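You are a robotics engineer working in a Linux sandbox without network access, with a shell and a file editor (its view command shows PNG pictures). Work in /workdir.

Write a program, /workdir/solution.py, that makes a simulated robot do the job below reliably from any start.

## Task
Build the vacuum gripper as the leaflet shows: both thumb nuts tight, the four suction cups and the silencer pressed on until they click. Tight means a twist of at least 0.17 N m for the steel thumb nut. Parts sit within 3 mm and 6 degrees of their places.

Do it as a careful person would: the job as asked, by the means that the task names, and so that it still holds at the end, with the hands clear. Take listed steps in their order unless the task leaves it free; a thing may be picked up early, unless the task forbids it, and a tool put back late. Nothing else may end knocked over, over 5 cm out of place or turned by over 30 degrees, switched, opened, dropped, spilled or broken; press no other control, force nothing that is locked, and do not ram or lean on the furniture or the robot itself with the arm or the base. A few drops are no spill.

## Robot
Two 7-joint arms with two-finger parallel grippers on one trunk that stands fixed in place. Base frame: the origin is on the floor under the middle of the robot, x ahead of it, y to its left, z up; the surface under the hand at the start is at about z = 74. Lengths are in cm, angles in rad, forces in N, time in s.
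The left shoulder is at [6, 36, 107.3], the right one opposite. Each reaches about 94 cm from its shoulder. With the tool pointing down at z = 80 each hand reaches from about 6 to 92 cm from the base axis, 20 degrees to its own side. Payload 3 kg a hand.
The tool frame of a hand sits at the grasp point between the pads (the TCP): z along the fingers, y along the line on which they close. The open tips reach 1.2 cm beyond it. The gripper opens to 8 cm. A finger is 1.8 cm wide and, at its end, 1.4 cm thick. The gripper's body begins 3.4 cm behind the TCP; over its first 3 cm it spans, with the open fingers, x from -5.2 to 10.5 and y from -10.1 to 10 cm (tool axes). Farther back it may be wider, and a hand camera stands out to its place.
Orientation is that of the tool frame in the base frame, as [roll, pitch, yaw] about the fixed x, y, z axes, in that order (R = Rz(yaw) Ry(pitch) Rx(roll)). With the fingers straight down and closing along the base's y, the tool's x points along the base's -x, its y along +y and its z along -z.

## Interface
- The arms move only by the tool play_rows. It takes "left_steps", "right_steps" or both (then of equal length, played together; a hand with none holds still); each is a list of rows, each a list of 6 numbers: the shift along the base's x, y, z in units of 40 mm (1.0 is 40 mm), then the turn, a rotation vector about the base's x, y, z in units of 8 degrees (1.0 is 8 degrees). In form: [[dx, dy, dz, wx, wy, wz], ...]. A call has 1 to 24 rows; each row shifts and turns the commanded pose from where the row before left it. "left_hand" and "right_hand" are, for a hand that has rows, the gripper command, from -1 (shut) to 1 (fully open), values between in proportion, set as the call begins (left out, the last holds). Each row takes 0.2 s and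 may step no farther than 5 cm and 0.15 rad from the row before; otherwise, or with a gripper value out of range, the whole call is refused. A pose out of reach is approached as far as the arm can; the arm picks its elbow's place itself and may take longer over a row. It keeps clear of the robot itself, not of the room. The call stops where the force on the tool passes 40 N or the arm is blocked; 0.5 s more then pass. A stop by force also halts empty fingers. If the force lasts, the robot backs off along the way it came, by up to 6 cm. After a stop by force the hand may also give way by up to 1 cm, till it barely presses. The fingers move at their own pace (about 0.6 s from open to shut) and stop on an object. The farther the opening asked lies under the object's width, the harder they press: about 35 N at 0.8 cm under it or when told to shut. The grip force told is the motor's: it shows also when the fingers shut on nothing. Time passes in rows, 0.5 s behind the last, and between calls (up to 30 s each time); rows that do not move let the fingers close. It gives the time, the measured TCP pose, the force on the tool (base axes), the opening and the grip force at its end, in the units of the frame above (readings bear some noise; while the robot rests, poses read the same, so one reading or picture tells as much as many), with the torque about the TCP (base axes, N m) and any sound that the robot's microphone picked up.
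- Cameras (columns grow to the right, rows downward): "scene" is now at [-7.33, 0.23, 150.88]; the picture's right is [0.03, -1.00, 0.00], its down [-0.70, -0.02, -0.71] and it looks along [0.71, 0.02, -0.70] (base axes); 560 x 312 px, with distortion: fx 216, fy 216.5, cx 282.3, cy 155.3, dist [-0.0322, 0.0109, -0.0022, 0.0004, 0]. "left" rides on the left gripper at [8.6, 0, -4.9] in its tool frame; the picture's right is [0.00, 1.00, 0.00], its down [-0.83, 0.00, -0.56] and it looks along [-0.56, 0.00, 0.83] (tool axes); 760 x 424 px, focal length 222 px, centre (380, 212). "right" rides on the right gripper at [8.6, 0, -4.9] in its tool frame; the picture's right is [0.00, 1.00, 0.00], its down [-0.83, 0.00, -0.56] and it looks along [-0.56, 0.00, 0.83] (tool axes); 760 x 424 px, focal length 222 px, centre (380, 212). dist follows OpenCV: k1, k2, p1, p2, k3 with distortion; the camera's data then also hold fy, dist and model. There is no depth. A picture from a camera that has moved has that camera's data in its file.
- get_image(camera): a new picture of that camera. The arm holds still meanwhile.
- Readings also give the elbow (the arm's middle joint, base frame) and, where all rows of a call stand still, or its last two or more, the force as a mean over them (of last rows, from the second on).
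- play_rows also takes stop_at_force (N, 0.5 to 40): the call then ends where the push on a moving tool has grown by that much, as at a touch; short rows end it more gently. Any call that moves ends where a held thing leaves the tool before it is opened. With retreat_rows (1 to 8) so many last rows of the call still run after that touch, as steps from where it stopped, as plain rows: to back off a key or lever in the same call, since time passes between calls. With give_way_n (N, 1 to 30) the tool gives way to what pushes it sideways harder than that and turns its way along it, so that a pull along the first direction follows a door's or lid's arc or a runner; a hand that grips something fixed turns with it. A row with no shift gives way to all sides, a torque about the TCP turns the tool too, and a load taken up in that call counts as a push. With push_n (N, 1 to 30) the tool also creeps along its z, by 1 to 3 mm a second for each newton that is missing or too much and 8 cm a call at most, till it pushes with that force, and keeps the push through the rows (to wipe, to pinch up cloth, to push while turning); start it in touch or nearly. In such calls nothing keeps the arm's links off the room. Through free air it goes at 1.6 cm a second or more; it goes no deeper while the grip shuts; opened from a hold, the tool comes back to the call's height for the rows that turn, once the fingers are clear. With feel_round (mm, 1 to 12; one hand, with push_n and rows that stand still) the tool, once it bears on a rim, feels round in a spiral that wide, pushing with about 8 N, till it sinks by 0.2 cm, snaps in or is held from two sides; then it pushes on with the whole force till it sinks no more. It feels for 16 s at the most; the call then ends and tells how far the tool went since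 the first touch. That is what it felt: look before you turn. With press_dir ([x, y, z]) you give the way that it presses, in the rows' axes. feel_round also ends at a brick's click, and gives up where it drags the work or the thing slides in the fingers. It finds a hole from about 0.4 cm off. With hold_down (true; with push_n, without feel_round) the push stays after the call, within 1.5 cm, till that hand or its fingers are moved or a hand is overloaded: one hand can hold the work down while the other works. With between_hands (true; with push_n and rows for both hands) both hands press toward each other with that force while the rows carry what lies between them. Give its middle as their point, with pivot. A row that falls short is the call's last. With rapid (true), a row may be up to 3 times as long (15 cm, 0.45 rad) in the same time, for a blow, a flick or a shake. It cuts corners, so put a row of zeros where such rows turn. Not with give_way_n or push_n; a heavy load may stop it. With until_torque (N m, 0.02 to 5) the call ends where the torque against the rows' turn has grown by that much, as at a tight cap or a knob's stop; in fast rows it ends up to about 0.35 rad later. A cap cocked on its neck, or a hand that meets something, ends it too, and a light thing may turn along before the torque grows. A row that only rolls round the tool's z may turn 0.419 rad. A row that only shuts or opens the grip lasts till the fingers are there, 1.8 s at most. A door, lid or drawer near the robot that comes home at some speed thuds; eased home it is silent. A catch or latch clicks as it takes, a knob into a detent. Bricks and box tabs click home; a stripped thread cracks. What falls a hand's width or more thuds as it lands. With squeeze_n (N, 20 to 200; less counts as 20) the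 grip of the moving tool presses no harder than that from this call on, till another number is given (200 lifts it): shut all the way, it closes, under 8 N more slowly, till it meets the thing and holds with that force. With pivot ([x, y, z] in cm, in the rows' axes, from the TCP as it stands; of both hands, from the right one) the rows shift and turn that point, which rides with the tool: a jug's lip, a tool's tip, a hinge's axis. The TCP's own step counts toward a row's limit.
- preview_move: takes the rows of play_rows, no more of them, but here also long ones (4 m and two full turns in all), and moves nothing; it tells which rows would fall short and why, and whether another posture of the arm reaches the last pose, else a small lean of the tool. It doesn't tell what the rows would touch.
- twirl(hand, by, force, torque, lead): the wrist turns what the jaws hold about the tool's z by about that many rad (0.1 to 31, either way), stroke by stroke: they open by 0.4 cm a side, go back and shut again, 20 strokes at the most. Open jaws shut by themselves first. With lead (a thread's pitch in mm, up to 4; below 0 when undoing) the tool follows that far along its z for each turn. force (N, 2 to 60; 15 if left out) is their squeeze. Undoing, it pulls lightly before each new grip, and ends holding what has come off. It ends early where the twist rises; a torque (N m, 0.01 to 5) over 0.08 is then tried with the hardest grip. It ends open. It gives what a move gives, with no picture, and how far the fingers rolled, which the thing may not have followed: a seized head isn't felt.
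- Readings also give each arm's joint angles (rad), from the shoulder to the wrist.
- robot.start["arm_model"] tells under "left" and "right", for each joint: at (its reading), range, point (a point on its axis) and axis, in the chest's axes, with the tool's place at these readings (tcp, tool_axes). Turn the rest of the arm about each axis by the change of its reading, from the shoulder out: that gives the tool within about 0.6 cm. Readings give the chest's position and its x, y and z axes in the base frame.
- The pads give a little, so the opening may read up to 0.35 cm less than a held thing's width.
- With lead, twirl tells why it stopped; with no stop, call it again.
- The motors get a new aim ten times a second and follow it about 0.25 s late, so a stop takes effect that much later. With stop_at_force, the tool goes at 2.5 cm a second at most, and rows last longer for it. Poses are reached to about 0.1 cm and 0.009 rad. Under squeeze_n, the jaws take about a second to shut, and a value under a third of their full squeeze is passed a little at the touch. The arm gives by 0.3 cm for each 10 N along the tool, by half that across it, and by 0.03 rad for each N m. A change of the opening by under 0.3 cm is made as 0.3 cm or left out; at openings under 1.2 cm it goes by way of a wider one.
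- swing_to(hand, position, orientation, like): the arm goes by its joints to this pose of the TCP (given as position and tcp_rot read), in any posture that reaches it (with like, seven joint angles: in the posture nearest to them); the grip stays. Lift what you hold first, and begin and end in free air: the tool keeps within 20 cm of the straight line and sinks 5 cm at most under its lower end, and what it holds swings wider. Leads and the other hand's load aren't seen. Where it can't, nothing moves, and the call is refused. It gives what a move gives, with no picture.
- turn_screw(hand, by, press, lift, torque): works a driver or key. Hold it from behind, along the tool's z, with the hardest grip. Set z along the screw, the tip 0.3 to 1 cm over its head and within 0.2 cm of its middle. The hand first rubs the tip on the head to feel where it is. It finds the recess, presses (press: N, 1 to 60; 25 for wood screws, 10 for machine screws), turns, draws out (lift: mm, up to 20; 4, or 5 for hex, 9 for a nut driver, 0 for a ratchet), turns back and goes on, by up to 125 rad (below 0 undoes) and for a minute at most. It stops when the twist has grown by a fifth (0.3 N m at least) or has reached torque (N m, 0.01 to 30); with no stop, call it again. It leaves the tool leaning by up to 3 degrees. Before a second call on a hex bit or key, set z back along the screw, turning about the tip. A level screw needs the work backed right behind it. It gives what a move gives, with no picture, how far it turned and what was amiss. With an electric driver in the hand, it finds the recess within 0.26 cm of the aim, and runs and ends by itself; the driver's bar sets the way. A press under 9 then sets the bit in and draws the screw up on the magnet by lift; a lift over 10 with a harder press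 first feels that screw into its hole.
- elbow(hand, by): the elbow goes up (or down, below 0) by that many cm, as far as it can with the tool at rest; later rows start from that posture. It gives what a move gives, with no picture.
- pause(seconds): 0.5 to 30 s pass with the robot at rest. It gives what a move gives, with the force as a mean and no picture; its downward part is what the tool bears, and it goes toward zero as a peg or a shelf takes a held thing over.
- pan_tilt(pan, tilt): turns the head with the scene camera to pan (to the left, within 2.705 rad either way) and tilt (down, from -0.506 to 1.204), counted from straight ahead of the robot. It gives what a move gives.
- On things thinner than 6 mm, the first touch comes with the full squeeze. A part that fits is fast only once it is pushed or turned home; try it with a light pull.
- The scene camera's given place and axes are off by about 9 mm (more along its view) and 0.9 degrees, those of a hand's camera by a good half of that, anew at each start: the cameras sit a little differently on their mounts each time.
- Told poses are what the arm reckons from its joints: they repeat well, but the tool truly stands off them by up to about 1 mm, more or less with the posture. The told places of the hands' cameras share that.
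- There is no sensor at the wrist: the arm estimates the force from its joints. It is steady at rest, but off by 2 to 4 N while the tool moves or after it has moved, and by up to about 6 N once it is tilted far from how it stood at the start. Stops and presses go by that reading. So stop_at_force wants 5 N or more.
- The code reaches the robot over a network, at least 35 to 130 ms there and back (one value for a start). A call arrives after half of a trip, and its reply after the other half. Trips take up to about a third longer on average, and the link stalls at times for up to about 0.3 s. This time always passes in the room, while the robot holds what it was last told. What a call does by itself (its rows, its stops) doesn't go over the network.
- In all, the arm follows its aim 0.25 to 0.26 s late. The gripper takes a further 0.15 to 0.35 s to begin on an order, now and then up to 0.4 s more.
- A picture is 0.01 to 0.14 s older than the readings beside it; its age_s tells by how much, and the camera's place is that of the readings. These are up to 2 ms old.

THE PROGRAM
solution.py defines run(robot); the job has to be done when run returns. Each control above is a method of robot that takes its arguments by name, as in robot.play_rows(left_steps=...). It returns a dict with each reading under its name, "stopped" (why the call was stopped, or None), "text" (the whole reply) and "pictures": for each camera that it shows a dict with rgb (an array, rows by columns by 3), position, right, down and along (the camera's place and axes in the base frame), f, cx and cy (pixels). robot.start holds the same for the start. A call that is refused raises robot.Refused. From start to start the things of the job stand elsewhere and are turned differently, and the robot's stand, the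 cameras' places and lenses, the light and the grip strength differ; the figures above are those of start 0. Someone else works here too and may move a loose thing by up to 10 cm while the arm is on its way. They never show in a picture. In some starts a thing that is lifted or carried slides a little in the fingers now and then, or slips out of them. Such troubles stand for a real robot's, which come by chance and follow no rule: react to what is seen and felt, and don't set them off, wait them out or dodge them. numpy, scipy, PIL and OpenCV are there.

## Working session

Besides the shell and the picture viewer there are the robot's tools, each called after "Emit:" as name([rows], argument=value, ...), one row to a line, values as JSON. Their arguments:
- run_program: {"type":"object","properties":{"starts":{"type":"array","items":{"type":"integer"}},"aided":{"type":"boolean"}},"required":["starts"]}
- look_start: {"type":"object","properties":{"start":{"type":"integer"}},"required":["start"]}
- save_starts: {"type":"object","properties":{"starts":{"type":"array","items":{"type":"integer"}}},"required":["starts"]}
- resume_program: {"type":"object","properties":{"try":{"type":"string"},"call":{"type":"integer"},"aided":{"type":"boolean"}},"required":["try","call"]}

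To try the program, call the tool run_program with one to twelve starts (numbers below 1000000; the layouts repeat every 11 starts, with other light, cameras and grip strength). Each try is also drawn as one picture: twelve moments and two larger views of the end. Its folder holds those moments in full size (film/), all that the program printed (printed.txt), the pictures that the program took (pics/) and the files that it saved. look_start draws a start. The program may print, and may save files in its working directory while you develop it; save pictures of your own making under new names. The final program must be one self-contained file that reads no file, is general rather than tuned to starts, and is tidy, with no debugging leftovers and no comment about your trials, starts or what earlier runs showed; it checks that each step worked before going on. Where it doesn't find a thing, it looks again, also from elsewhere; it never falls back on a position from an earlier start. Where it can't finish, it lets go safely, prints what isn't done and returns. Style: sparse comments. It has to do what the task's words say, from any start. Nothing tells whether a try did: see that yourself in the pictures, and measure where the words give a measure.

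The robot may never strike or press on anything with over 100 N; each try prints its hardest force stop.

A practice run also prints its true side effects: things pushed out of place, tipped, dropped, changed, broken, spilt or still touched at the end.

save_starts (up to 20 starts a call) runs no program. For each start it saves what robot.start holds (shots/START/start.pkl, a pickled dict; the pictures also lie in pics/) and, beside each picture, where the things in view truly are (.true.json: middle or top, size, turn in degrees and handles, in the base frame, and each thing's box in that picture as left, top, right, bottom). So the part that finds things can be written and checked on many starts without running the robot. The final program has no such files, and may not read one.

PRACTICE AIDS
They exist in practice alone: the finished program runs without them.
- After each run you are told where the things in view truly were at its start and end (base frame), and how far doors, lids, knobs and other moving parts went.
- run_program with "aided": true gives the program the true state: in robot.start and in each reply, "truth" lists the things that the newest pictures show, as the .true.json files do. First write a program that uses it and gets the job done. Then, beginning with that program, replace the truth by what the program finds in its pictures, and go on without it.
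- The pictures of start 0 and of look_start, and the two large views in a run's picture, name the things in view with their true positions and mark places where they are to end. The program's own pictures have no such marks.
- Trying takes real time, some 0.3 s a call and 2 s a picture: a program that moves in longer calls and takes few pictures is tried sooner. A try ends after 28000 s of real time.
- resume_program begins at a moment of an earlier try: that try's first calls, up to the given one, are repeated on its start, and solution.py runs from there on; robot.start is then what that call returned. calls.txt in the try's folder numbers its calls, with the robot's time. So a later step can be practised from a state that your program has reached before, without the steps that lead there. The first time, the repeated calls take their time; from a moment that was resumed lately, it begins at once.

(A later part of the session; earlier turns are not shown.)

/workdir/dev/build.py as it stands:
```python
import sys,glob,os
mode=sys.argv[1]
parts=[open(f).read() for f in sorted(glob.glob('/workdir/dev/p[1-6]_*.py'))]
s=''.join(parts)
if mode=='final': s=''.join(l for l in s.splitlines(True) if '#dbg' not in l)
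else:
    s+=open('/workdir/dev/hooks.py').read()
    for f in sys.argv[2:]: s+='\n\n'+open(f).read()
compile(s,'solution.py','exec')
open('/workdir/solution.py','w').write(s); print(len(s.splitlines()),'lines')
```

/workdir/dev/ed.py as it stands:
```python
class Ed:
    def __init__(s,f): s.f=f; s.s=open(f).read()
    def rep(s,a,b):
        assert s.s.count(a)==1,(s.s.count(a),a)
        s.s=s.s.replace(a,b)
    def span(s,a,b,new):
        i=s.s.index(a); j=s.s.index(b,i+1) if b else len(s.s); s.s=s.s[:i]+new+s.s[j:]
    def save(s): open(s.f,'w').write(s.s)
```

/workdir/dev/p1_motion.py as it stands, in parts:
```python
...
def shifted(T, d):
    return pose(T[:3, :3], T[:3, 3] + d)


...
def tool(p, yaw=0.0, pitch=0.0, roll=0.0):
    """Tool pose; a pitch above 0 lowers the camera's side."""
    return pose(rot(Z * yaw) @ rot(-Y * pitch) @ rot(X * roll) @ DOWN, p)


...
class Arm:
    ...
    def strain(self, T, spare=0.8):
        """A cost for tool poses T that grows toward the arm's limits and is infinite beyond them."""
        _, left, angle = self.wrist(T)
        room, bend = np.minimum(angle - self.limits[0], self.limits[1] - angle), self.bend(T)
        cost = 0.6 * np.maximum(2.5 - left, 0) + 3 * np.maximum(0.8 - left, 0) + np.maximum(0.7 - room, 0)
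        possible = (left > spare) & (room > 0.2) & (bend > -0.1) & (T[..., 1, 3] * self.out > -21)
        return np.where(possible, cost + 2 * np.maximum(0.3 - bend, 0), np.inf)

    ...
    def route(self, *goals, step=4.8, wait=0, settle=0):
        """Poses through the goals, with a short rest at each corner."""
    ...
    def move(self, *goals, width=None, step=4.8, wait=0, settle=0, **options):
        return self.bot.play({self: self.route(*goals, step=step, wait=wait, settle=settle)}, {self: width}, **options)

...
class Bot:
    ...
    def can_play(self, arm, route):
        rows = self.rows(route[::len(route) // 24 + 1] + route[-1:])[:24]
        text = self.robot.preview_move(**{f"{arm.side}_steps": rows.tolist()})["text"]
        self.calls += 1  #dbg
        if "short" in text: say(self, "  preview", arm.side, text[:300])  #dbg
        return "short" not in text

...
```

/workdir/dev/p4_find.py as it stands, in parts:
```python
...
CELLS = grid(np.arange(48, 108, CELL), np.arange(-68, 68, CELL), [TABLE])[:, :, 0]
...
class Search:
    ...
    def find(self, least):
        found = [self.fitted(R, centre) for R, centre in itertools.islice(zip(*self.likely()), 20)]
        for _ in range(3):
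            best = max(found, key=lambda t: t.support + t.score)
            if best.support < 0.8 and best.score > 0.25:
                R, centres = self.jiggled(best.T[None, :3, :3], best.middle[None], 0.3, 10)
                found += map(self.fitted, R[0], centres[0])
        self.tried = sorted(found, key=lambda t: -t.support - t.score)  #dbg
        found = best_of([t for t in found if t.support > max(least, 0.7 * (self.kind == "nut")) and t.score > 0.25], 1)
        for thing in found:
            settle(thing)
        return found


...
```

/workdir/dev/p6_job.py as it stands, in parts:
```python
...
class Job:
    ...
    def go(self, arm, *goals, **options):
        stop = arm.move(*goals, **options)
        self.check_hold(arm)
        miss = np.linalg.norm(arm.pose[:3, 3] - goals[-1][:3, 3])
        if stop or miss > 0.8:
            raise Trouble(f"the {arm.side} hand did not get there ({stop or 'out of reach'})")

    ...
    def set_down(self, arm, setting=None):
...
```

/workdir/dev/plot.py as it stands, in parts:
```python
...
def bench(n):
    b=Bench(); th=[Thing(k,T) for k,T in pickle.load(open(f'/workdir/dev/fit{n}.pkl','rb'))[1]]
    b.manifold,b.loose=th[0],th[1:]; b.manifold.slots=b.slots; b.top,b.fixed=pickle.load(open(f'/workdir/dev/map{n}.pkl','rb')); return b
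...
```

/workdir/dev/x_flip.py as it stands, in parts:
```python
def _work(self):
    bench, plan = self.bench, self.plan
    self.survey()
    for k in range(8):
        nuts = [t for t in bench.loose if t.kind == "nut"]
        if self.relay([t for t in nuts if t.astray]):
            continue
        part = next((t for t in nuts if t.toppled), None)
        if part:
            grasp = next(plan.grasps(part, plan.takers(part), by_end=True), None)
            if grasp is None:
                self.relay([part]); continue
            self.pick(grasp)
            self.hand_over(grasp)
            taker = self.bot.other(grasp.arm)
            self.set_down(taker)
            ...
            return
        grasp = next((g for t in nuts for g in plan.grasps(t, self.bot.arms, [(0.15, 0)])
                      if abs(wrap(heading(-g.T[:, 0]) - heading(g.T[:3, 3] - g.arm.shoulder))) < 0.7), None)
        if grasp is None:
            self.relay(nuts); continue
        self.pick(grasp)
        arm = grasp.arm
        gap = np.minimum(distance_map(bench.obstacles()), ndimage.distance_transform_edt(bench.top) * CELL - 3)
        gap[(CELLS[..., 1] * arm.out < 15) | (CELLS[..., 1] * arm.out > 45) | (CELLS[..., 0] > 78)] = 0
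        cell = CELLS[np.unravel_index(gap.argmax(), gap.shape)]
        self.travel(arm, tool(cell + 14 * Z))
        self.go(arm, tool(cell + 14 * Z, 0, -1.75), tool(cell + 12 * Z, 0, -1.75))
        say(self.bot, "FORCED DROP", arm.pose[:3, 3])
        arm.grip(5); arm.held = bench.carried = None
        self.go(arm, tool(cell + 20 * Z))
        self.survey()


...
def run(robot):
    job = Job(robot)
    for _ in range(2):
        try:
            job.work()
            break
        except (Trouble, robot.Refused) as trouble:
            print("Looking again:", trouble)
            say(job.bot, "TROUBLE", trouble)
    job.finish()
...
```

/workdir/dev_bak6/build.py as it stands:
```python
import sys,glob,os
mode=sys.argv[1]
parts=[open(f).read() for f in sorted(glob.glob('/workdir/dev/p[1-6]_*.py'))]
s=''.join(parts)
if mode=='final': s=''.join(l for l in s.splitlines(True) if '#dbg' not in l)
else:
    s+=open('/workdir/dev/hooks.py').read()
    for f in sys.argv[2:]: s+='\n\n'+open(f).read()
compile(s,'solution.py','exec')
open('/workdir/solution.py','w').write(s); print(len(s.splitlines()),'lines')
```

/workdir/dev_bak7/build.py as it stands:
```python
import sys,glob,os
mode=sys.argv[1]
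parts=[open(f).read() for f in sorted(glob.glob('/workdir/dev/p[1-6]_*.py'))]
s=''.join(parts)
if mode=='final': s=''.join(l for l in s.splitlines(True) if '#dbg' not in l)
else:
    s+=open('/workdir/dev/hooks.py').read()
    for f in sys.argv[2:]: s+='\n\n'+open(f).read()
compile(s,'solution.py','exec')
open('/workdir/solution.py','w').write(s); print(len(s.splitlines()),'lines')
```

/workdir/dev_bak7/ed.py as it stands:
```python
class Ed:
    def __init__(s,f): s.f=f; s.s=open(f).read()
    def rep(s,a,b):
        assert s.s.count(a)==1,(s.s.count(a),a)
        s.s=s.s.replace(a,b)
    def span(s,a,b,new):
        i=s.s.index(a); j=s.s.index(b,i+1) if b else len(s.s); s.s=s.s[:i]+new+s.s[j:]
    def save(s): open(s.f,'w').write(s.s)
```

```bash
cd /workdir; for s in 9 10 12 14; do echo == $s; cat runs/023_start$s/trace.txt | cut -c1-260 | grep -v " survey "; done
```

```text
== 9
[18 v12 t12]    nut False [ 71.27 -20.05  74.7 ] [-0.  0.  1.] 0.98
[18 v12 t12]    nut False [ 75.08 -27.66  74.7 ] [ 0. -0.  1.] 0.98
[21 v13 t48] take nut right [ 71.24 -20.05  74.7 ] seen 0.9 [-0.04 -0.   -0.  ] [ 0.11  0.1  -0.99]
[23 v13 t52]   opening 2.38 [0.7, 0.7, 1.6]
[25 v13 t58]   text right hand out of reach, approached as far as the arm can: row 3 (row 3: the arm is stretched; short by 0.0 cm and 0.227 rad)
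[25 v13 t58] TROUBLE the right hand did not get there (out of reach)
[44 v25 t73]    nut False [ 75.08 -27.66  74.7 ] [ 0. -0.  1.] 0.98
[46 v25 t96]   text heard: thud
[47 v26 t96] take nut right [ 75.09 -27.65  74.7 ] seen 0.91 [ 0.01  0.   -0.  ] [ 0.15 -0.02 -0.99]
[49 v26 t100]   opening 2.38 [-0.6, 0.0, 0.3]
[51 v26 t104]   text right hand out of reach, approached as far as the arm can: row 2 (row 2: the arm is stretched; short by 0.0 cm and 0.332 rad)
[51 v26 t104] TROUBLE the right hand did not get there (out of reach)
[54 v26 t110] set down None [ 0.06 -0.08  0.14] [0.3, -0.1, 5.3] [68.77  8.39 75.54]
== 10
[19 v12 t17]    nut False [ 63.92 -10.97  74.7 ] [0. 0. 1.] 0.91
[19 v12 t17]    nut False [89.37 10.38 74.7 ] [-0.  0.  1.] 0.9
[22 v13 t54] take nut left [ 63.86 -10.93  74.7 ] seen 0.71 [-0.06  0.04  0.  ] [ 0.12 -0.09 -0.99]
[24 v13 t58]   opening 2.38 [-1.0, -0.1, 0.1]
[26 v13 t64]   text left hand out of reach, approached as far as the arm can: row 4 (row 4: the arm is stretched; short by 0.0 cm and 0.332 rad)
[26 v13 t64] TROUBLE the left hand did not get there (out of reach)
[45 v25 t80]    nut False [89.34 10.37 74.7 ] [-0.  0.  1.] 0.9
[47 v25 t103]   text heard: thud
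[48 v26 t103] take nut left [89.31 10.35 74.7 ] seen 0.92 [-0.04 -0.01 -0.  ] [ 0.58 -0.02 -0.81]
[50 v26 t108]   opening 2.39 [-0.7, 1.2, 2.7]
[53 v26 t114] set down None [ 0.06  0.03 -0.02] [0.7, -0.8, 1.1] [68.17 -8.45 75.79]
[56 v27 t118] take nut left [68.5  -8.38 74.7 ] seen 0.75 [ 0.04 -0.02  0.  ] [ 0.12 -0.09 -0.99]
[58 v27 t122]   opening 2.37 [-0.2, -0.4, 1.1]
[60 v27 t128]   text left hand out of reach, approached as far as the arm can: row 2 (row 2: the arm is stretched; short by 0.2 cm and 0.07 rad)
[60 v27 t128] TROUBLE the left hand did not get there (out of reach)
[63 v27 t134] set down None [-0.09 -0.05  0.  ] [0.8, 1.2, 0.1] [68.3  -8.33 75.62]
== 12
[18 v12 t12]    nut False [69.53 28.07 74.7 ] [-0.  0.  1.] 0.98
[18 v12 t12]    nut False [ 89.22 -20.23  74.7 ] [0. 0. 1.] 0.94
[21 v13 t49] take nut left [69.49 28.08 74.7 ] seen 0.92 [-0.04  0.   -0.  ] [ 0.15 -0.02 -0.99]
[23 v13 t54]   opening 0.0 [-0.2, -0.7, -0.7]
[24 v13 t55] TROUBLE the fingers did not close on the nut
[43 v25 t71]    nut False [63.78 26.55 74.7 ] [-0.  0.  1.] 0.98
[43 v25 t71]    nut False [ 89.21 -20.25  74.7 ] [0. 0. 1.] 0.93
[46 v26 t97] take nut left [63.76 26.54 74.7 ] seen 0.86 [-0.03 -0.01 -0.  ] [ 0.14  0.05 -0.99]
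[48 v26 t102]   opening 2.38 [-0.6, 1.8, 1.1]
[50 v26 t106]   text left hand out of reach, approached as far as the arm can: row 2 (row 2: the arm is stretched; short by 0.0 cm and 0.192 rad)
[50 v26 t106] TROUBLE the left hand did not get there (out of reach)
[53 v26 t113] set down None [0.04 0.   0.  ] [-0.4, 0.3, 1.5] [68.34 -8.79 75.61]
== 14
[18 v12 t13]    nut False [ 74.11 -15.61  74.7 ] [0. 0. 1.] 0.98
[18 v12 t13]    nut False [ 86.38 -37.82  74.7 ] [-0.  0.  1.] 0.83
[21 v13 t50] take nut right [ 74.1 -15.6  74.7] seen 0.92 [-0.02  0.01 -0.  ] [ 0.14  0.04 -0.99]
[23 v13 t55]   opening 2.38 [1.3, 0.8, 0.5]
[25 v13 t60]   text right hand out of reach, approached as far as the arm can: row 3 (row 3: the arm is stretched; short by 0.0 cm and 0.279 rad)
[25 v13 t60] TROUBLE the right hand did not get there (out of reach)
[44 v25 t76]    nut False [ 86.37 -37.81  74.7 ] [-0.  0.  1.] 0.82
[46 v25 t101]   text heard: thud
[47 v26 t101] take nut right [ 86.32 -37.77  74.7 ] seen 0.92 [-0.05  0.05  0.  ] [ 0.13 -0.08 -0.99]
[49 v26 t106]   opening 2.36 [0.3, -1.2, 2.0]
[50 v26 t107]   text stopped in row 4 (right hand): the held thing left the tool; the commanded pose is now the measured one
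[50 v26 t107] TROUBLE the nut slipped out of the fingers
```

```bash
cd /workdir/dev; python - <<'E'
from ed import Ed
e=Ed('x_flip.py')
e.rep("(CELLS[..., 1] * arm.out < 15) | (CELLS[..., 1] * arm.out > 45) | (CELLS[..., 0] > 78)","(CELLS[..., 1] * arm.out < -10) | (CELLS[..., 1] * arm.out > 45) | (CELLS[..., 0] > 72)")
e.rep("""        self.go(arm, tool(cell + 14 * Z, 0, -1.75), tool(cell + 12 * Z, 0, -1.75))
""","""        for yaw in (1.9, 1.6, 2.3, 1.2):
            T = tool(cell + 12 * Z, -yaw * arm.out, -1.62)
            if arm.strain(T) < 9 and self.bot.can_play(arm, arm.route(shifted(T, 3 * Z))):
                break
        arm.move(shifted(T, 3 * Z), T)
""")
e.rep("""        nuts = [t for t in bench.loose if t.kind == "nut"]
""","""        nuts = [t for t in bench.loose if t.kind == "nut"]
        for arm in self.bot.arms:
            if arm.held: self.set_down(arm)
""")
e.rep("for _ in range(2):","for _ in range(3):")
e.save()
E
python build.py dev x_flip.py
```

```text
1881 lines
```

Emit:
run_program(starts=[9,10,12,14], aided=true)

```text
start 9: the program ran to its end; ended at 236 s after 117 calls; force stops 0; side effects: none; picture: runs/024_start9/film.png
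truly, at the start (base frame, cm): gripper manifold middle [81.8, -11.4, 76.2], turned 178.0 degrees; brass cup stem middle [63.7, -8.2, 76.1], turned 17.0 degrees; brass cup stem middle [70.8, -24.2, 76.1], turned 175.0 degrees; brass cup stem middle [83.0, 10.7, 76.1], turned -102.0 degrees; brass cup stem middle [66.0, -2.5, 76.1], turned 173.0 degrees; clamp bar middle [64.7, -17.9, 74.5], turned 81.0 degrees; clamp bar middle [64.2, 1.3, 74.5], turned -2.0 degrees; suction cup middle [61.4, -34.7, 75.1], turned 109.0 degrees; suction cup middle [63.0, -39.4, 75.1], turned 114.0 degrees; suction cup middle [70.2, -10.9, 75.1], turned 0.0 degrees; suction cup middle [86.3, -21.7, 75.1], turned 160.0 degrees; steel thumb nut middle [75.2, -27.7, 74.7], turned 161.0 degrees; steel thumb nut middle [71.4, -20.0, 74.7], turned 33.0 degrees; silencer cartridge middle [81.0, -52.6, 74.7], turned -119.0 degrees; silencer block middle [67.0, -32.0, 74.9], turned -90.0 degrees; cup board middle [80.5, -39.0, 74.7], turned -90.0 degrees
truly, at the end (base frame, cm): gripper manifold middle [81.8, -11.4, 76.2], turned 178.0 degrees; brass cup stem middle [63.7, -8.2, 76.1], turned 17.0 degrees; brass cup stem middle [70.8, -24.2, 76.1], turned 175.0 degrees; brass cup stem middle [83.0, 10.7, 76.1], turned -102.0 degrees; brass cup stem middle [66.0, -2.5, 76.1], turned 173.0 degrees; clamp bar middle [64.7, -17.9, 74.5], turned 81.0 degrees; clamp bar middle [64.2, 1.3, 74.5], turned -2.0 degrees; suction cup middle [61.4, -34.7, 75.1], turned 109.0 degrees; suction cup middle [63.0, -39.4, 75.1], turned 114.0 degrees; suction cup middle [70.2, -10.9, 75.1], turned 0.0 degrees; suction cup middle [86.3, -21.7, 75.1], turned 160.0 degrees; steel thumb nut middle [75.2,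 -27.7, 74.7], turned 161.0 degrees; steel thumb nut middle [68.7, 8.4, 74.7], turned 145.0 degrees; silencer cartridge middle [81.0, -52.6, 74.7], turned -119.0 degrees; silencer block middle [67.0, -32.0, 74.9], turned -90.0 degrees; cup board middle [80.5, -39.0, 74.7], turned -90.0 degrees

start 10: the program ran to its end; ended at 172 s after 91 calls; force stops 0; side effects: none; picture: runs/024_start10/film.png
truly, at the start (base frame, cm): gripper manifold middle [78.8, 13.5, 76.2], turned -110.0 degrees; brass cup stem middle [68.9, 32.7, 76.1], turned -18.0 degrees; brass cup stem middle [58.0, 30.3, 76.1], turned 46.0 degrees; brass cup stem middle [67.7, 21.3, 76.1], turned -172.0 degrees; brass cup stem middle [64.0, 4.2, 76.1], turned -160.0 degrees; clamp bar middle [73.1, 38.6, 74.5], turned -6.0 degrees; clamp bar middle [61.4, 21.0, 74.5], turned -107.0 degrees; suction cup middle [85.2, 0.4, 75.1], turned 168.0 degrees; suction cup middle [63.5, -20.1, 75.1], turned 172.0 degrees; suction cup middle [80.9, -20.4, 75.1], turned 132.0 degrees; suction cup middle [75.5, 1.2, 75.1], turned 31.0 degrees; steel thumb nut middle [89.3, 10.3, 74.7], turned 111.0 degrees; steel thumb nut middle [63.8, -10.9, 74.7], turned 148.0 degrees; silencer cartridge middle [63.0, 12.4, 74.7], turned -80.0 degrees; silencer block middle [67.0, -2.0, 74.9], turned -90.0 degrees; cup board middle [80.5, -9.0, 74.7], turned -90.0 degrees
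truly, at the end (base frame, cm): gripper manifold middle [78.8, 13.5, 76.2], turned -110.0 degrees; brass cup stem middle [68.9, 32.7, 76.1], turned -18.0 degrees; brass cup stem middle [58.0, 30.3, 76.1], turned 46.0 degrees; brass cup stem middle [67.7, 21.3, 76.1], turned -172.0 degrees; brass cup stem middle [64.0, 4.2, 76.1], turned -160.0 degrees; clamp bar middle [73.1, 38.6, 74.5], turned -6.0 degrees; clamp bar middle [61.4, 21.0, 74.5], turned -107.0 degrees; suction cup middle [85.2, 0.4, 75.1], turned 168.0 degrees; suction cup middle [63.5, -20.1, 75.1], turned 172.0 degrees; suction cup middle [80.9, -20.4, 75.1], turned 132.0 degrees; suction cup middle [75.5, 1.2, 75.1], turned 31.0 degrees; steel thumb nut middle [89.3, 10.3, 74.7], turned 111.0 degrees; steel thumb nut middle [68.5, -8.4, 74.7], turned -115.0 degrees; silencer cartridge middle [63.0, 12.4, 74.7], turned -80.0 degrees; stem block middle [82.0, 31.0, 74.7], turned -90.0 degrees

start 12: the program ran to its end; ended at 489 s after 245 calls; force stops 0; side effects: none; picture: runs/024_start12/film.png
truly, at the start (base frame, cm): gripper manifold middle [80.4, 6.4, 76.2], turned -95.0 degrees; brass cup stem middle [86.9, 39.6, 76.1], turned 48.0 degrees; brass cup stem middle [64.8, 12.3, 76.1], turned 97.0 degrees; brass cup stem middle [73.5, 20.8, 76.1], turned 49.0 degrees; brass cup stem middle [62.5, 17.1, 76.1], turned 173.0 degrees; clamp bar middle [59.8, 41.7, 74.5], turned -91.0 degrees; clamp bar middle [65.1, 37.7, 74.5], turned -78.0 degrees; suction cup middle [67.5, 16.3, 75.1], turned 42.0 degrees; suction cup middle [64.7, -18.1, 75.1], turned -76.0 degrees; suction cup middle [65.8, 3.1, 75.1], turned -166.0 degrees; suction cup middle [60.5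, -5.2, 75.1], turned -22.0 degrees; steel thumb nut middle [69.5, 28.0, 74.7], turned -128.0 degrees; steel thumb nut middle [89.3, -20.3, 74.7], turned 95.0 degrees; silencer cartridge middle [86.9, 21.0, 74.7], turned -175.0 degrees; silencer block middle [67.0, -2.0, 74.9], turned -90.0 degrees; stem block middle [82.0, 31.0, 74.7], turned -90.0 degrees
truly, at the end (base frame, cm): gripper manifold middle [80.4, 6.4, 76.2], turned -95.0 degrees; brass cup stem middle [86.9, 39.6, 76.1], turned 48.0 degrees; brass cup stem middle [64.8, 12.3, 76.1], turned 97.0 degrees; brass cup stem middle [73.5, 20.8, 76.1], turned 49.0 degrees; brass cup stem middle [62.5, 17.1, 76.1], turned 173.0 degrees; clamp bar middle [59.8, 41.7, 74.5], turned -91.0 degrees; clamp bar middle [65.1, 37.7, 74.5], turned -78.0 degrees; suction cup middle [67.5, 16.3, 75.1], turned 42.0 degrees; suction cup middle [64.7, -18.1, 75.1], turned -76.0 degrees; suction cup middle [65.8, 3.1, 75.1], turned -166.0 degrees; suction cup middle [60.5, -5.2, 75.1], turned -22.0 degrees; steel thumb nut middle [67.2, -9.5, 74.7], turned 67.0 degrees; steel thumb nut middle [89.3, -20.3, 74.7], turned 95.0 degrees; silencer cartridge middle [86.9, 21.0, 74.7], turned -175.0 degrees; stem block middle [82.0, 31.0, 74.7], turned -90.0 degrees

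start 14: the program ran to its end; ended at 594 s after 298 calls; force stops 0; side effects: none; picture: runs/024_start14/film.png
truly, at the start (base frame, cm): gripper manifold middle [73.0, 0.2, 76.2], turned -4.0 degrees; brass cup stem middle [90.2, 5.9, 76.1], turned 20.0 degrees; brass cup stem middle [68.8, -13.9, 76.1], turned 17.0 degrees; brass cup stem middle [74.4, 17.3, 76.1], turned 9.0 degrees; brass cup stem middle [85.1, -9.9, 76.1], turned -63.0 degrees; clamp bar middle [61.8, 15.3, 74.5], turned -49.0 degrees; clamp bar middle [59.2, 0.9, 74.5], turned 83.0 degrees; suction cup middle [64.7, -9.9, 75.1], turned -159.0 degrees; suction cup middle [66.0, -27.6, 75.1], turned -160.0 degrees; suction cup middle [80.2, -10.2, 75.1], turned -174.0 degrees; suction cup middle [89.9, -8.7, 75.1], turned 54.0 degrees; steel thumb nut middle [86.3, -37.7, 74.7], turned 17.0 degrees; steel thumb nut middle [74.1, -15.5, 74.7], turned 176.0 degrees; silencer cartridge middle [79.4, -14.8, 74.7], turned 12.0 degrees; silencer block middle [67.0, -22.0, 74.9], turned -90.0 degrees; cup board middle [80.5, -29.0, 74.7], turned -90.0 degrees
truly, at the end (base frame, cm): gripper manifold middle [73.0, 0.2, 76.2], turned -4.0 degrees; brass cup stem middle [90.2, 5.9, 76.1], turned 20.0 degrees; brass cup stem middle [68.8, -13.9, 76.1], turned 17.0 degrees; brass cup stem middle [74.4, 17.3, 76.1], turned 9.0 degrees; brass cup stem middle [85.1, -9.9, 76.1], turned -63.0 degrees; clamp bar middle [61.8, 15.3, 74.5], turned -49.0 degrees; clamp bar middle [59.2, 0.9, 74.5], turned 83.0 degrees; suction cup middle [64.7, -9.9, 75.1], turned -159.0 degrees; suction cup middle [66.0, -27.6, 75.1], turned -160.0 degrees; suction cup middle [80.2, -10.2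, 75.1], turned -174.0 degrees; suction cup middle [89.9, -8.7, 75.1], turned 54.0 degrees; steel thumb nut middle [86.3, -37.7, 74.7], turned 17.0 degrees; steel thumb nut middle [72.9, 35.9, 74.7], turned -95.0 degrees; silencer cartridge middle [79.4, -14.8, 74.7], turned 12.0 degrees; silencer block middle [67.0, -22.0, 74.9], turned -90.0 degrees; cup board middle [80.5, -29.0, 74.7], turned -90.0 degrees
Looking again: the right hand did not get there (stopped in row 4 (right hand): the force on the tool changed by as much as was asked; the commanded pose now lies on the row's line, as far along as the tool got)
```

```bash
cd /workdir; for s in 9 10 12 14; do echo == $s; cat runs/024_start$s/trace.txt | cut -c1-220 | grep -v " survey "; done
```

```text
== 9
[18 v12 t12]    nut False [ 71.27 -20.05  74.7 ] [0. 0. 1.] 0.98
[18 v12 t12]    nut False [ 75.08 -27.66  74.7 ] [ 0. -0.  1.] 0.98
[21 v13 t48] take nut right [ 71.25 -20.09  74.7 ] seen 0.92 [-0.02 -0.04 -0.  ] [ 0.11  0.1  -0.99]
[23 v13 t53]   opening 2.34 [1.4, -1.6, 1.0]
[25 v13 t57]   text right hand out of reach, approached as far as the arm can: row 1 (row 1: the arm is stretched; short by 0.2 cm and 0.297 rad)
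[25 v13 t57] FORCED DROP [72.03  9.59 87.97]
[26 v13 t58]   text heard: thud
[46 v25 t78]    nut False [ 75.08 -27.66  74.7 ] [ 0. -0.  1.] 0.98
[46 v25 t78]    nut True [70.4   9.32 75.25] [-0.98 -0.17  0.01] 0.79
[49 v26 t114] take nut left [70.53  9.34 75.25] seen 0.53 [ 0.13 -0.01  0.  ] [ 0.  0. -1.]
[51 v26 t119]   opening 1.4 [0.2, 0.7, 0.6]
[54 v26 t123] set down None [ 0.02 -0.03 -0.17] [2.2, 0.7, -1.1] [69.11  8.66 78.72]
[74 v38 t141]    nut False [ 75.08 -27.65  74.7 ] [-0. -0.  1.] 0.97
[74 v38 t141]    nut False [66.62  6.05 74.7 ] [ 0. -0. -1.] 0.89
[77 v39 t167] take nut left [66.62  6.12 74.7 ] seen 0.91 [-0.    0.07 -0.  ] [ 0.  0. -1.]
[79 v39 t171]   opening 1.26 [-1.3, 1.5, 3.5]
[83 v39 t175] hand over [ 0. -1. -0.] [-0.  1. -0.] [-1.  0. -0.] [62.  6. 95.]
[89 v40 t184]   opening 2.34 [1.5, 0.4, 3.1]
[95 v40 t194] set down None [ 0.02 -0.    0.04] [-0.3, -1.4, 1.8] [68.8   8.4  76.05]
[115 v52 t212]    nut False [68.71  8.5  74.7 ] [0. 0. 1.] 0.96
[115 v52 t212]    nut False [ 75.08 -27.63  74.7 ] [-0. -0.  1.] 0.98
== 10
[19 v12 t17]    nut False [ 63.91 -10.97  74.7 ] [0. 0. 1.] 0.92
[19 v12 t17]    nut False [89.37 10.38 74.7 ] [-0.  0.  1.] 0.92
[22 v13 t54] take nut left [ 63.87 -10.95  74.7 ] seen 0.79 [-0.04  0.02  0.  ] [ 0.12 -0.09 -0.99]
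[24 v13 t59]   opening 2.39 [-1.7, 0.6, 0.1]
[27 v13 t63] FORCED DROP [ 65.18 -10.    86.  ]
[28 v13 t64]   text heard: thud
[48 v25 t84]    nut False [89.36 10.36 74.7 ] [0. 0. 1.] 0.89
[48 v25 t84]    nut False [69.84 -4.97 74.7 ] [ 0. -0. -1.] 0.85
[51 v26 t106] take nut left [69.83 -5.01 74.7 ] seen 0.69 [-0.01 -0.03  0.  ] [ 0.  0. -1.]
[53 v26 t110]   opening 1.26 [-0.5, -0.1, 2.5]
[57 v26 t114] hand over [ 0. -1. -0.] [ 0.  1. -0.] [1. 0. 0.] [62. -6. 95.]
[63 v27 t122]   opening 2.35 [3.7, 0.7, -2.4]
[69 v27 t134] set down None [0.01 0.06 0.04] [1.1, -1.6, -1.0] [68.4  -8.4  76.05]
[89 v39 t151]    nut False [89.37 10.38 74.7 ] [0. 0. 1.] 0.91
[89 v39 t151]    nut False [68.57 -8.44 74.7 ] [ 0. -0.  1.] 0.91
== 12
[18 v12 t12]    nut False [69.52 28.08 74.7 ] [-0.  0.  1.] 0.98
[18 v12 t12]    nut False [ 89.22 -20.22  74.7 ] [0. 0. 1.] 0.94
[21 v13 t49] take nut left [69.51 28.06 74.7 ] seen 0.92 [-0.01 -0.02 -0.  ] [ 0.15 -0.02 -0.99]
[23 v13 t54]   opening 2.38 [-0.2, -0.7, 0.0]
[25 v13 t59]   text left hand out of reach, approached as far as the arm can: row 1 (row 1: the arm is stretched; short by 0.2 cm and 0.07 rad)
[25 v13 t59] FORCED DROP [67.41 -9.88 88.07]
[26 v13 t60]   text heard: thud
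[46 v25 t79]    nut False [67.06 -9.42 74.7 ] [ 0. -0.  1.] 0.94
[46 v25 t79]    nut False [ 89.19 -20.26  74.7 ] [0. 0. 1.] 0.95
[49 v26 t106] take nut left [67.03 -9.42 74.7 ] seen 0.87 [-0.03 -0.    0.  ] [ 0.12 -0.09 -0.99]
[51 v26 t110]   opening 2.38 [-0.1, -0.4, 1.2]
[53 v26 t114]   text left hand out of reach, approached as far as the arm can: row 1 (row 1: the arm is stretched; short by 0.0 cm and 0.087 rad)
[53 v26 t114] FORCED DROP [ 67.63 -10.    88.16]
[54 v26 t115]   text heard: thud
[74 v38 t134]    nut False [67.37 -9.58 74.7 ] [ 0. -0.  1.] 0.92
[74 v38 t134]    nut False [ 89.2  -20.23  74.7 ] [0. 0. 1.] 0.94
[77 v39 t162] take nut left [67.34 -9.59 74.7 ] seen 0.86 [-0.03 -0.01 -0.  ] [ 0.12 -0.09 -0.99]
[79 v39 t166]   opening 2.38 [-0.1, -0.2, 0.8]
[81 v39 t170]   text left hand out of reach, approached as far as the arm can: row 1 (row 1: the arm is stretched; short by 0.1 cm and 0.087 rad)
[81 v39 t170] FORCED DROP [ 67.59 -10.02  88.1 ]
[82 v39 t171]   text heard: thud
[102 v51 t190]    nut False [67.31 -9.61 74.7 ] [ 0. -0.  1.] 0.94
[102 v51 t190]    nut False [ 89.2  -20.23  74.7 ] [0. 0. 1.] 0.95
[105 v52 t218] take nut left [67.28 -9.62 74.7 ] seen 0.85 [-0.03 -0.01  0.  ] [ 0.12 -0.09 -0.99]
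[107 v52 t223]   opening 2.38 [-1.4, 0.2, 0.7]
[109 v52 t226]   text left hand out of reach, approached as far as the arm can: row 1 (row 1: the arm is stretched; short by 0.2 cm and 0.07 rad)
[109 v52 t226] FORCED DROP [67.38 -9.86 88.11]
[110 v52 t227]   text heard: thud
[130 v64 t245]    nut False [ 89.2  -20.23  74.7 ] [0. 0. 1.] 0.96
[130 v64 t245]    nut False [67.02 -9.42 74.7 ] [-0. -0.  1.] 0.94
[133 v65 t271] take nut left [66.98 -9.41 74.7 ] seen 0.89 [-0.04  0.   -0.  ] [ 0.12 -0.09 -0.99]
[135 v65 t275]   opening 2.34 [0.0, -0.1, 0.1]
[137 v65 t279]   text left hand out of reach, approached as far as the arm can: row 1 (row 1: the arm is stretched; short by 0.2 cm and 0.07 rad)
[137 v65 t279] FORCED DROP [67.46 -9.81 88.11]
[138 v65 t280]   text heard: thud
[158 v77 t300]    nut False [67.14 -9.48 74.7 ] [ 0. -0.  1.] 0.91
[158 v77 t300]    nut False [ 89.21 -20.24  74.7 ] [0. 0. 1.] 0.93
[159 v77 t321] swing right [ 57.96 -53.97  95.06] [-1.5   0.45  1.22  2.17 -0.55  0.89  0.04]
[162 v78 t327] take nut left [67.08 -9.48 74.7 ] seen 0.88 [-0.06  0.   -0.  ] [ 0.12 -0.09 -0.99]
[164 v78 t332]   opening 2.34 [0.1, 0.5, 1.4]
[166 v78 t335]   text left hand out of reach, approached as far as the arm can: row 1 (row 1: the arm is stretched; short by 0.1 cm and 0.052 rad)
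[166 v78 t335] FORCED DROP [67.04 -9.93 88.08]
[167 v78 t336]   text heard: thud
[187 v90 t356]    nut False [ 89.22 -20.24  74.7 ] [0. 0. 1.] 0.94
[187 v90 t356]    nut False [66.78 -9.51 74.7 ] [ 0. -0.  1.] 0.91
[190 v91 t382] take nut left [66.72 -9.51 74.7 ] seen 0.88 [-0.06 -0.    0.  ] [ 0.12 -0.09 -0.99]
[192 v91 t388]   opening 2.34 [-0.6, -0.5, -0.3]
[194 v91 t391]   text left hand out of reach, approached as far as the arm can: row 1 (row 1: the arm is stretched; short by 0.1 cm and 0.052 rad)
[194 v91 t391] FORCED DROP [67.12 -9.93 88.16]
[195 v91 t392]   text heard: thud
[215 v103 t411]    nut False [ 89.2  -20.26  74.7 ] [0. 0. 1.] 0.95
[215 v103 t411]    nut False [66.81 -9.41 74.7 ] [ 0. -0.  1.] 0.93
[218 v104 t436] take nut left [66.73 -9.44 74.7 ] seen 0.88 [-0.08 -0.02  0.  ] [ 0.12 -0.09 -0.99]
[220 v104 t440]   opening 2.34 [0.6, -0.1, 1.3]
[222 v104 t444]   text left hand out of reach, approached as far as the arm can: row 1 (row 1: the arm is stretched; short by 0.1 cm and 0.07 rad)
[222 v104 t444] FORCED DROP [67.47 -9.91 88.09]
[223 v104 t445]   text heard: thud
[243 v116 t465]    nut False [67.14 -9.46 74.7 ] [ 0. -0.  1.] 0.96
[243 v116 t465]    nut False [ 89.19 -20.24  74.7 ] [0. 0. 1.] 0.95
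== 14
[18 v12 t13]    nut False [ 74.11 -15.62  74.7 ] [0. 0. 1.] 0.98
[18 v12 t13]    nut False [ 86.4  -37.82  74.7 ] [-0.  0.  1.] 0.83
[21 v13 t51] take nut right [ 74.1  -15.61  74.7 ] seen 0.92 [-0.01  0.01 -0.  ] [ 0.14  0.04 -0.99]
[23 v13 t56]   opening 2.38 [1.4, 0.5, 0.2]
[26 v13 t61] FORCED DROP [ 69.13 -44.81  86.04]
[27 v13 t62]   text heard: thud
[46 v25 t79]    nut False [ 86.38 -37.8   74.7 ] [-0.  0.  1.] 0.82
[46 v25 t79]    nut True [ 70.93 -50.07  75.33] [-0.34  0.94 -0.06] 0.78
[49 v26 t117] take nut right [ 70.93 -49.98  75.33] seen 0.62 [ 0.03  0.1  -0.  ] [ 0.  0. -1.]
[50 v26 t120] TROUBLE the right hand did not get there (stopped in row 4 (right hand): the force on the tool changed by as much as was asked; the commanded pose now lies on the row's line, as far along as the tool got)
[69 v38 t138]    nut False [ 86.4  -37.82  74.7 ] [-0.  0.  1.] 0.85
[69 v38 t138]    nut True [ 70.69 -49.69  75.29] [ 0.34 -0.94 -0.06] 0.79
[72 v39 t175] take nut right [ 70.68 -49.67  75.29] seen 0.58 [-0.01  0.02 -0.  ] [ 0.  0. -1.]
[74 v39 t180]   opening 1.39 [0.5, -0.2, 0.4]
[77 v39 t186] set down None [-0.04 -0.11 -0.01] [1.0, -0.1, 0.6] [ 61.8  -16.23  78.6 ]
[97 v51 t204]    nut False [ 61.11 -15.44  74.7 ] [-0.  0.  1.] 0.91
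[97 v51 t204]    nut False [ 86.39 -37.79  74.7 ] [-0.  0.  1.] 0.82
[100 v52 t230] take nut left [ 61.06 -15.39  74.7 ] seen 0.82 [-0.05  0.04  0.  ] [ 0.13 -0.07 -0.99]
[102 v52 t235]   opening 2.36 [1.1, 0.4, 1.1]
[105 v52 t242] FORCED DROP [72.08 32.79 86.03]
[106 v52 t243]   text heard: thud
[125 v64 t259]    nut False [73.13 35.86 74.7 ] [-0. -0.  1.] 0.97
[125 v64 t259]    nut False [ 86.37 -37.8   74.7 ] [-0.  0.  1.] 0.83
[128 v65 t284] take nut left [73.08 35.83 74.7 ] seen 0.85 [-0.05 -0.03 -0.  ] [ 0.15 -0.   -0.99]
[130 v65 t288]   opening 2.42 [1.2, -1.5, 1.3]
[133 v65 t293] FORCED DROP [72.11 32.79 86.02]
[134 v65 t294]   text heard: thud
[153 v77 t310]    nut False [73.11 35.93 74.7 ] [-0. -0.  1.] 0.97
[153 v77 t310]    nut False [ 86.37 -37.8   74.7 ] [-0.  0.  1.] 0.83
[156 v78 t335] take nut left [73.06 35.89 74.7 ] seen 0.87 [-0.05 -0.04 -0.  ] [ 0.15 -0.   -0.99]
[158 v78 t340]   opening 2.41 [2.1, -0.1, 0.8]
[161 v78 t345] FORCED DROP [71.95 32.79 86.01]
[162 v78 t346]   text heard: thud
[181 v90 t362]    nut False [73.03 35.91 74.7 ] [-0. -0.  1.] 0.97
[181 v90 t362]    nut False [ 86.36 -37.78  74.7 ] [0. 0. 1.] 0.79
[184 v91 t388] take nut left [72.99 35.89 74.7 ] seen 0.85 [-0.04 -0.02 -0.  ] [ 0.15 -0.   -0.99]
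[186 v91 t392]   opening 2.36 [2.2, 0.0, -0.6]
[189 v91 t397] FORCED DROP [72.06 32.78 86.02]
[190 v91 t398]   text heard: thud
[209 v103 t415]    nut False [70.12 28.27 74.7 ] [-0.  0.  1.] 0.95
[209 v103 t415]    nut False [ 86.36 -37.77  74.7 ] [-0.  0.  1.] 0.81
[212 v104 t439] take nut left [70.06 28.26 74.7 ] seen 0.88 [-0.05 -0.01 -0.  ] [ 0.15 -0.02 -0.99]
[214 v104 t444]   opening 2.42 [0.7, -1.0, 1.4]
[217 v104 t449] FORCED DROP [72.16 32.77 86.02]
[218 v104 t450]   text heard: thud
[237 v116 t466]    nut False [73.21 35.86 74.7 ] [-0. -0.  1.] 0.97
[237 v116 t466]    nut False [ 86.34 -37.81  74.7 ] [-0.  0.  1.] 0.81
[239 v116 t485] swing left [58.01 54.06 94.97] [-1.59  0.61  1.33  2.15 -0.73  0.97  0.17]
[242 v117 t491] take nut left [73.16 35.88 74.7 ] seen 0.81 [-0.04  0.02 -0.  ] [ 0.15 -0.   -0.99]
[244 v117 t496]   opening 2.36 [0.8, 0.0, 1.6]
[247 v117 t500] FORCED DROP [71.97 32.84 85.97]
[248 v117 t502]   text heard: thud
[267 v129 t517]    nut False [73.11 36.24 74.7 ] [-0. -0.  1.] 0.97
[267 v129 t517]    nut False [ 86.36 -37.8   74.7 ] [-0.  0.  1.] 0.79
[268 v129 t538] swing right [ 57.97 -54.06  95.01] [-1.48  0.42  1.19  2.17 -0.52  0.88  0.03]
[271 v130 t544] take nut left [73.1  36.22 74.7 ] seen 0.81 [-0.01 -0.02 -0.  ] [ 0.15  0.   -0.99]
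[273 v130 t549]   opening 2.41 [1.5, -1.7, 0.2]
[276 v130 t554] FORCED DROP [71.93 32.75 86.11]
[277 v130 t555]   text heard: thud
[296 v142 t570]    nut False [72.95 35.84 74.7 ] [-0.  0.  1.] 0.97
[296 v142 t570]    nut False [ 86.38 -37.82  74.7 ] [-0.  0.  1.] 0.83
```

```bash
cd /workdir/dev; cat t9.py; cat lib.py; export OMP_NUM_THREADS=1; for k in 0 1 2 3; do timeout 500 python t9.py $k > /tmp/t9_$k.txt 2>&1 & done; wait; cat /tmp/t9_?.txt | cut -c1-170
```

```text
from plot import *
def case(n,kind,filled,T,label):
    bot=fakebot(); b=bench(n); plan=Planner(bot,b)
    b.manifold.T=pose(b.manifold.T[:3,:3],(70,4,74))
    b.loose=[t for t in b.loose if b.manifold.distance(t.cloud).min()>3]
    for s in b.slots[:filled]: s.filled=s.fast=True
    if len(b.fixed): b.fixed=b.fixed[b.manifold.distance(b.fixed)>5]
    t=Thing(kind,b.manifold.T@T); t.T=shifted(t.T,t.T[:3,3]-t.middle); t.astray=True; b.loose.append(t)
    t0=time.time(); r=plan.relay(t)
    if r:
        g,s=r; print(f"L{n} {label}: {time.time()-t0:.0f}s {g.arm.side} w{g.width:.1f} cost{g.cost:.1f} z{g.T[:3,2]} room{g.room(b.obstacles(t)):.2f} tip{g.T[2,3]-1.2-t.cloud[:,2].min():.2f} -> z{s.T[:3,2]} low{s.thing.cloud[:,2].min()-74:.1f} partz{s.thing.T[:3,2]} at{s.thing.middle}",flush=True)
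    else: print(f"L{n} {label}: NONE {time.time()-t0:.0f}s",flush=True)
P=lambda v,p:pose(rot(v),p)
h=np.pi/2
C=[('bar',4,P(X*h,(0,10,1.1)),'bar on edge'),('bar',4,P(X*h,(0,0,2.9)),'bar on edge on deck'),('bar',5,P(Z*0,(1,0.3,2.3)),'bar flat on deck'),
('bar',4,pose(rot(Z*h)@rot(Y*.25),(-2.2,7.2,1.95)),'bar leaning'),('bar',4,P(Z*0,(0.5,2.9,5.8)),'bar on stems'),
('stem',3,P(Y*h,(0,0,2.55)),'stem on deck'),('stem',3,P(X*h,(2.3,2,2.55)),'stem on deck across'),('stem',3,P(Y*h,(0,5.3,.75)),'stem at side'),('stem',3,P(Y*h,(-2,2,2.55)),'stem by stud'),
('nut',6,P(Y*0,(2,0,2.5)),'nut in channel'),('nut',7,P(Y*0,(0,0,2.5)),'nut in channel mid'),('nut',7,P(X*.45,(2,.6,3)),'nut leaning'),('nut',7,P(X*h,(2,1,3.05)),'nut rim channel'),('nut',7,P(X*h,(2,12,1.25)),'nut rim table'),('nut',6,P(Y*0,(2.2,2.9,3.5)),'nut on bar'),
('cup',11,P(Y*1.36,(2,0,2.8)),'cup in channel'),('cup',11,P(X*1.36,(0,0,2.8)),'cup between nuts'),('cup',11,P(X*0,(4.5,0,2.9)),'cup between cups'),
('silencer',12,P(Y*h,(0,0,2.55)),'sil between nuts'),('silencer',12,P(Y*h,(4,1,2.55)),'sil by bar'),('silencer',12,P(Y*h,(8,2.4,.75)),'sil in corner')]
for k,c in list(enumerate(C))[int(sys.argv[1])::4]: case((0,3,5)[k%3],*c)
import glob,time,pickle,sys
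for f in sorted(glob.glob('/workdir/dev/p[1-6]_*.py')): exec(compile(''.join('\n' if '#dbg' in l and '.tried' not in l else l for l in open(f)),f,'exec'))
from truth import truth
from mont import mont
np.set_printoptions(precision=2,suppress=True,linewidth=200)
def load(n):
    D,T=truth(n); cams={s:Camera() for s in SIDES}
    return [View(l['pic'],cams[l['side']],l['pose'],l['opening']) for l in D['log']],cams,T
def crop(view,thing,others=(),size=300,pad=8,reach=2):
    pts,q,nrm,w,cr=view.outline(thing,others)
    if len(q)<6: return np.zeros((9,9,3),'u1')
    off,cl=view.edge_offsets(thing,q,nrm,cr,reach)
    lo=np.maximum(q.min(0)-pad,0).astype(int); hi=(q.max(0)+pad).astype(int); k=size/max(hi-lo)
    im=cv2.resize((255*(np.clip(view.image[lo[1]:hi[1],lo[0]:hi[0]],0,255)/255)**.75).astype('u1'),None,fx=k,fy=k,interpolation=cv2.INTER_CUBIC)
    for p,n,o,c in zip(q,nrm,off,cl):
        cv2.circle(im,tuple(((p-lo+.5)*k).astype(int)),1,(255,0,255),-1)
        if c>.2: cv2.line(im,tuple(((p-lo+.5)*k).astype(int)),tuple(((p+n*o-lo+.5)*k).astype(int)),(0,255,255),1)
    return im
L0 bar on edge: 4s left w1.3 cost5.0 z[ 0.06 -0.19 -0.98] room0.60 tip0.89 -> z[-0.15  0.59 -0.79] low2.4 partz[0.05 0.76 0.64] at[66.8  26.   77.54]
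L3 bar on stems: 2s left w2.2 cost0.9 z[ 0.  0. -1.] room1.71 tip0.26 -> z[ 0.  0. -1.] low0.2 partz[-0. -0.  1.] at[67.6 18.8 74.7]
L5 stem by stud: 4s left w1.2 cost2.4 z[ 0.  0. -1.] room0.54 tip0.58 -> z[-0.  0. -1.] low0.2 partz[ 0.63 -0.78 -0.  ] at[76.4  20.4  74.99]
L0 nut rim channel: 8s right w2.5 cost3.5 z[ 0.  0. -1.] room0.50 tip0.59 -> z[-0.61  0.21 -0.76] low3.0 partz[-0.72  0.25  0.64] at[ 62.   -14.    78.08]
L3 cup between nuts: 4s right w2.0 cost2.1 z[ 0.  0. -1.] room0.36 tip0.52 -> z[ 0.07  0.2  -0.98] low0.2 partz[-0.32 -0.95 -0.  ] at[ 62.  -16.   75.4]
L5 sil in corner: NONE 16s
L3 bar on edge on deck: 4s left w1.0 cost3.1 z[-0.2   0.01 -0.98] room0.28 tip0.44 -> z[ 0.1  -0.65 -0.75] low3.5 partz[ 0.34 -0.69  0.64] at[67.6  18.8  78.64]
L5 stem on deck: 6s right w4.3 cost3.6 z[ 0.  0. -1.] room0.54 tip0.58 -> z[-0.  0. -1.] low0.2 partz[ 0.15 -0.99 -0.  ] at[ 78.4  -14.    74.99]
L0 nut in channel: 4s left w2.5 cost2.4 z[ 0.  0. -1.] room0.26 tip0.26 -> z[ 0.  0. -1.] low0.2 partz[-0. -0.  1.] at[ 62.  -14.   74.9]
L3 nut rim table: 6s left w2.5 cost3.2 z[ 0.  0. -1.] room0.25 tip0.59 -> z[-0.04 -0.64 -0.76] low3.2 partz[-0.05 -0.76  0.64] at[ 62.   -16.    78.28]
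L5 cup between cups: 4s right w2.4 cost2.4 z[ 0.  0. -1.] room0.25 tip0.45 -> z[ 0.  0. -1.] low0.2 partz[-0. -0.  1.] at[ 78.4 -14.   75.3]
L5 bar flat on deck: 13s left w5.0 cost8.1 z[ 0.19  0.09 -0.98] room0.24 tip0.74 -> z[ 0.19  0.09 -0.98] low0.2 partz[ 0. -0.  1.] at[76.4 20.4 74.7]
L0 stem on deck across: 5s left w1.2 cost3.1 z[ 0.  0. -1.] room0.53 tip0.58 -> z[ 0. -0. -1.] low0.2 partz[-0.95  0.32  0.  ] at[ 62.   -14.    74.99]
L3 nut in channel mid: 20s right w2.4 cost11.9 z[-0.01 -0.4  -0.92] room0.23 tip0.74 -> z[ 0.19 -0.35 -0.92] low0.2 partz[-0. -0.  1.] at[ 62.  -16.   74.9]
L5 nut on bar: 2s left w2.5 cost2.1 z[ 0.  0. -1.] room0.44 tip0.26 -> z[ 0.  0. -1.] low0.2 partz[ 0. -0.  1.] at[76.4 20.4 74.9]
L0 sil between nuts: 3s left w3.3 cost3.5 z[ 0.  0. -1.] room0.34 tip0.54 -> z[ 0.  0. -1.] low0.2 partz[-0.32 -0.95 -0.  ] at[ 62.   -14.    74.95]
L0 bar leaning: 2s left w2.2 cost0.9 z[ 0.  0. -1.] room1.80 tip1.29 -> z[ 0.14  0.21 -0.97] low0.7 partz[-0. -0.  1.] at[ 62.4  -11.2   75.15]
L3 stem at side: 9s left w4.3 cost4.4 z[ 0.  0. -1.] room0.42 tip0.30 -> z[ 0. -0. -1.] low0.2 partz[ 0.95 -0.32  0.  ] at[ 62.   -16.    74.99]
L5 nut leaning: 4s right w2.5 cost2.3 z[ 0.  0. -1.] room0.30 tip0.40 -> z[ 0.18 -0.4  -0.9 ] low0.5 partz[ 0. -0.  1.] at[ 78.4  -14.    75.17]
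L0 cup in channel: 4s right w2.5 cost2.3 z[ 0.  0. -1.] room0.36 tip0.52 -> z[ 0.07  0.2  -0.98] low0.2 partz[-0.32 -0.95  0.  ] at[ 62.  -14.   75.4]
L3 sil by bar: 15s left w3.3 cost5.1 z[ 0.  0. -1.] room0.25 tip0.54 -> z[ 0. -0. -1.] low0.2 partz[ 0.95 -0.32  0.  ] at[ 62.   -16.    74.95]
```

```bash
cd /workdir; ls runs/021_start8 | grep -v view | head; head -c 900 runs/021_start8/calls.txt; echo; grep -h "TROUBLE" runs/02[012]_start*/trace.txt | sed 's/^\[[^]]*\] //' | cut -c1-70 | sort | uniq -c | sort -rn; nproc
```

```text
calls.pkl
calls.txt
film
film.png
nut.txt
pics
printed.txt
solution.py
trace.txt
1 1.8 s play_rows
2 1.9 s get_image
3 2.2 s get_image
4 3.7 s play_rows
5 3.9 s get_image
6 4.1 s get_image
7 6.0 s play_rows
8 6.1 s get_image
9 6.3 s get_image
10 8.2 s play_rows
11 8.3 s get_image
12 8.4 s get_image
13 10.3 s play_rows
14 10.4 s get_image
15 10.7 s get_image
16 12.6 s play_rows
17 12.8 s get_image
18 13.0 s get_image
19 45.9 s play_rows
20 49.7 s play_rows
21 49.8 s get_image
22 52.8 s play_rows
23 54.0 s play_rows
24 56.9 s play_rows
25 57.2 s get_image
26 59.2 s play_rows
27 59.3 s get_image
28 61.1 s play_rows
29 62.3 s play_rows
30 63.3 s play_rows
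31 63.5 s get_image
32 66.8 s play_rows
33 66.9 s get_image
34 70.1 s play_rows
35 71.3 s play_rows
36 73.6 s play_rows
37 73.7 s get_image
38 76.0 s play_rows
39 76.1 s get_image
40 77.3 s play_rows
41 78.9 s play_rows
42 80.2 s play_rows
43 81.2 s play_rows
44 81.3 s get_image
45 85.5 s play_rows
46 88.9 s play_rows
4
      9 TROUBLE the nut slipped out of the fingers
      9 TROUBLE the manifold has shifted
      9 TROUBLE no way was found to take a nut
      8 TROUBLE no stem was found
      7 TROUBLE the right hand did not get there (stopped in row 4 (right hand
      7 TROUBLE no silencer was found
      5 TROUBLE the stem slipped out of the fingers
      5 TROUBLE the left hand did not get there (stopped in row 4 (left hand):
      5 TROUBLE the bar slipped out of the fingers
      2 TROUBLE the cup slipped out of the fingers
      1 TROUBLE the stem is not where it was
      1 TROUBLE the silencer slipped out of the fingers
      1 TROUBLE the right hand did not get there (out of reach)
      1 TROUBLE something lies where the stem was to go
      1 TROUBLE no way was found to take a stem
      1 TROUBLE no bar was found
      1 TROUBLE it found no way there; nothing moved
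2
```

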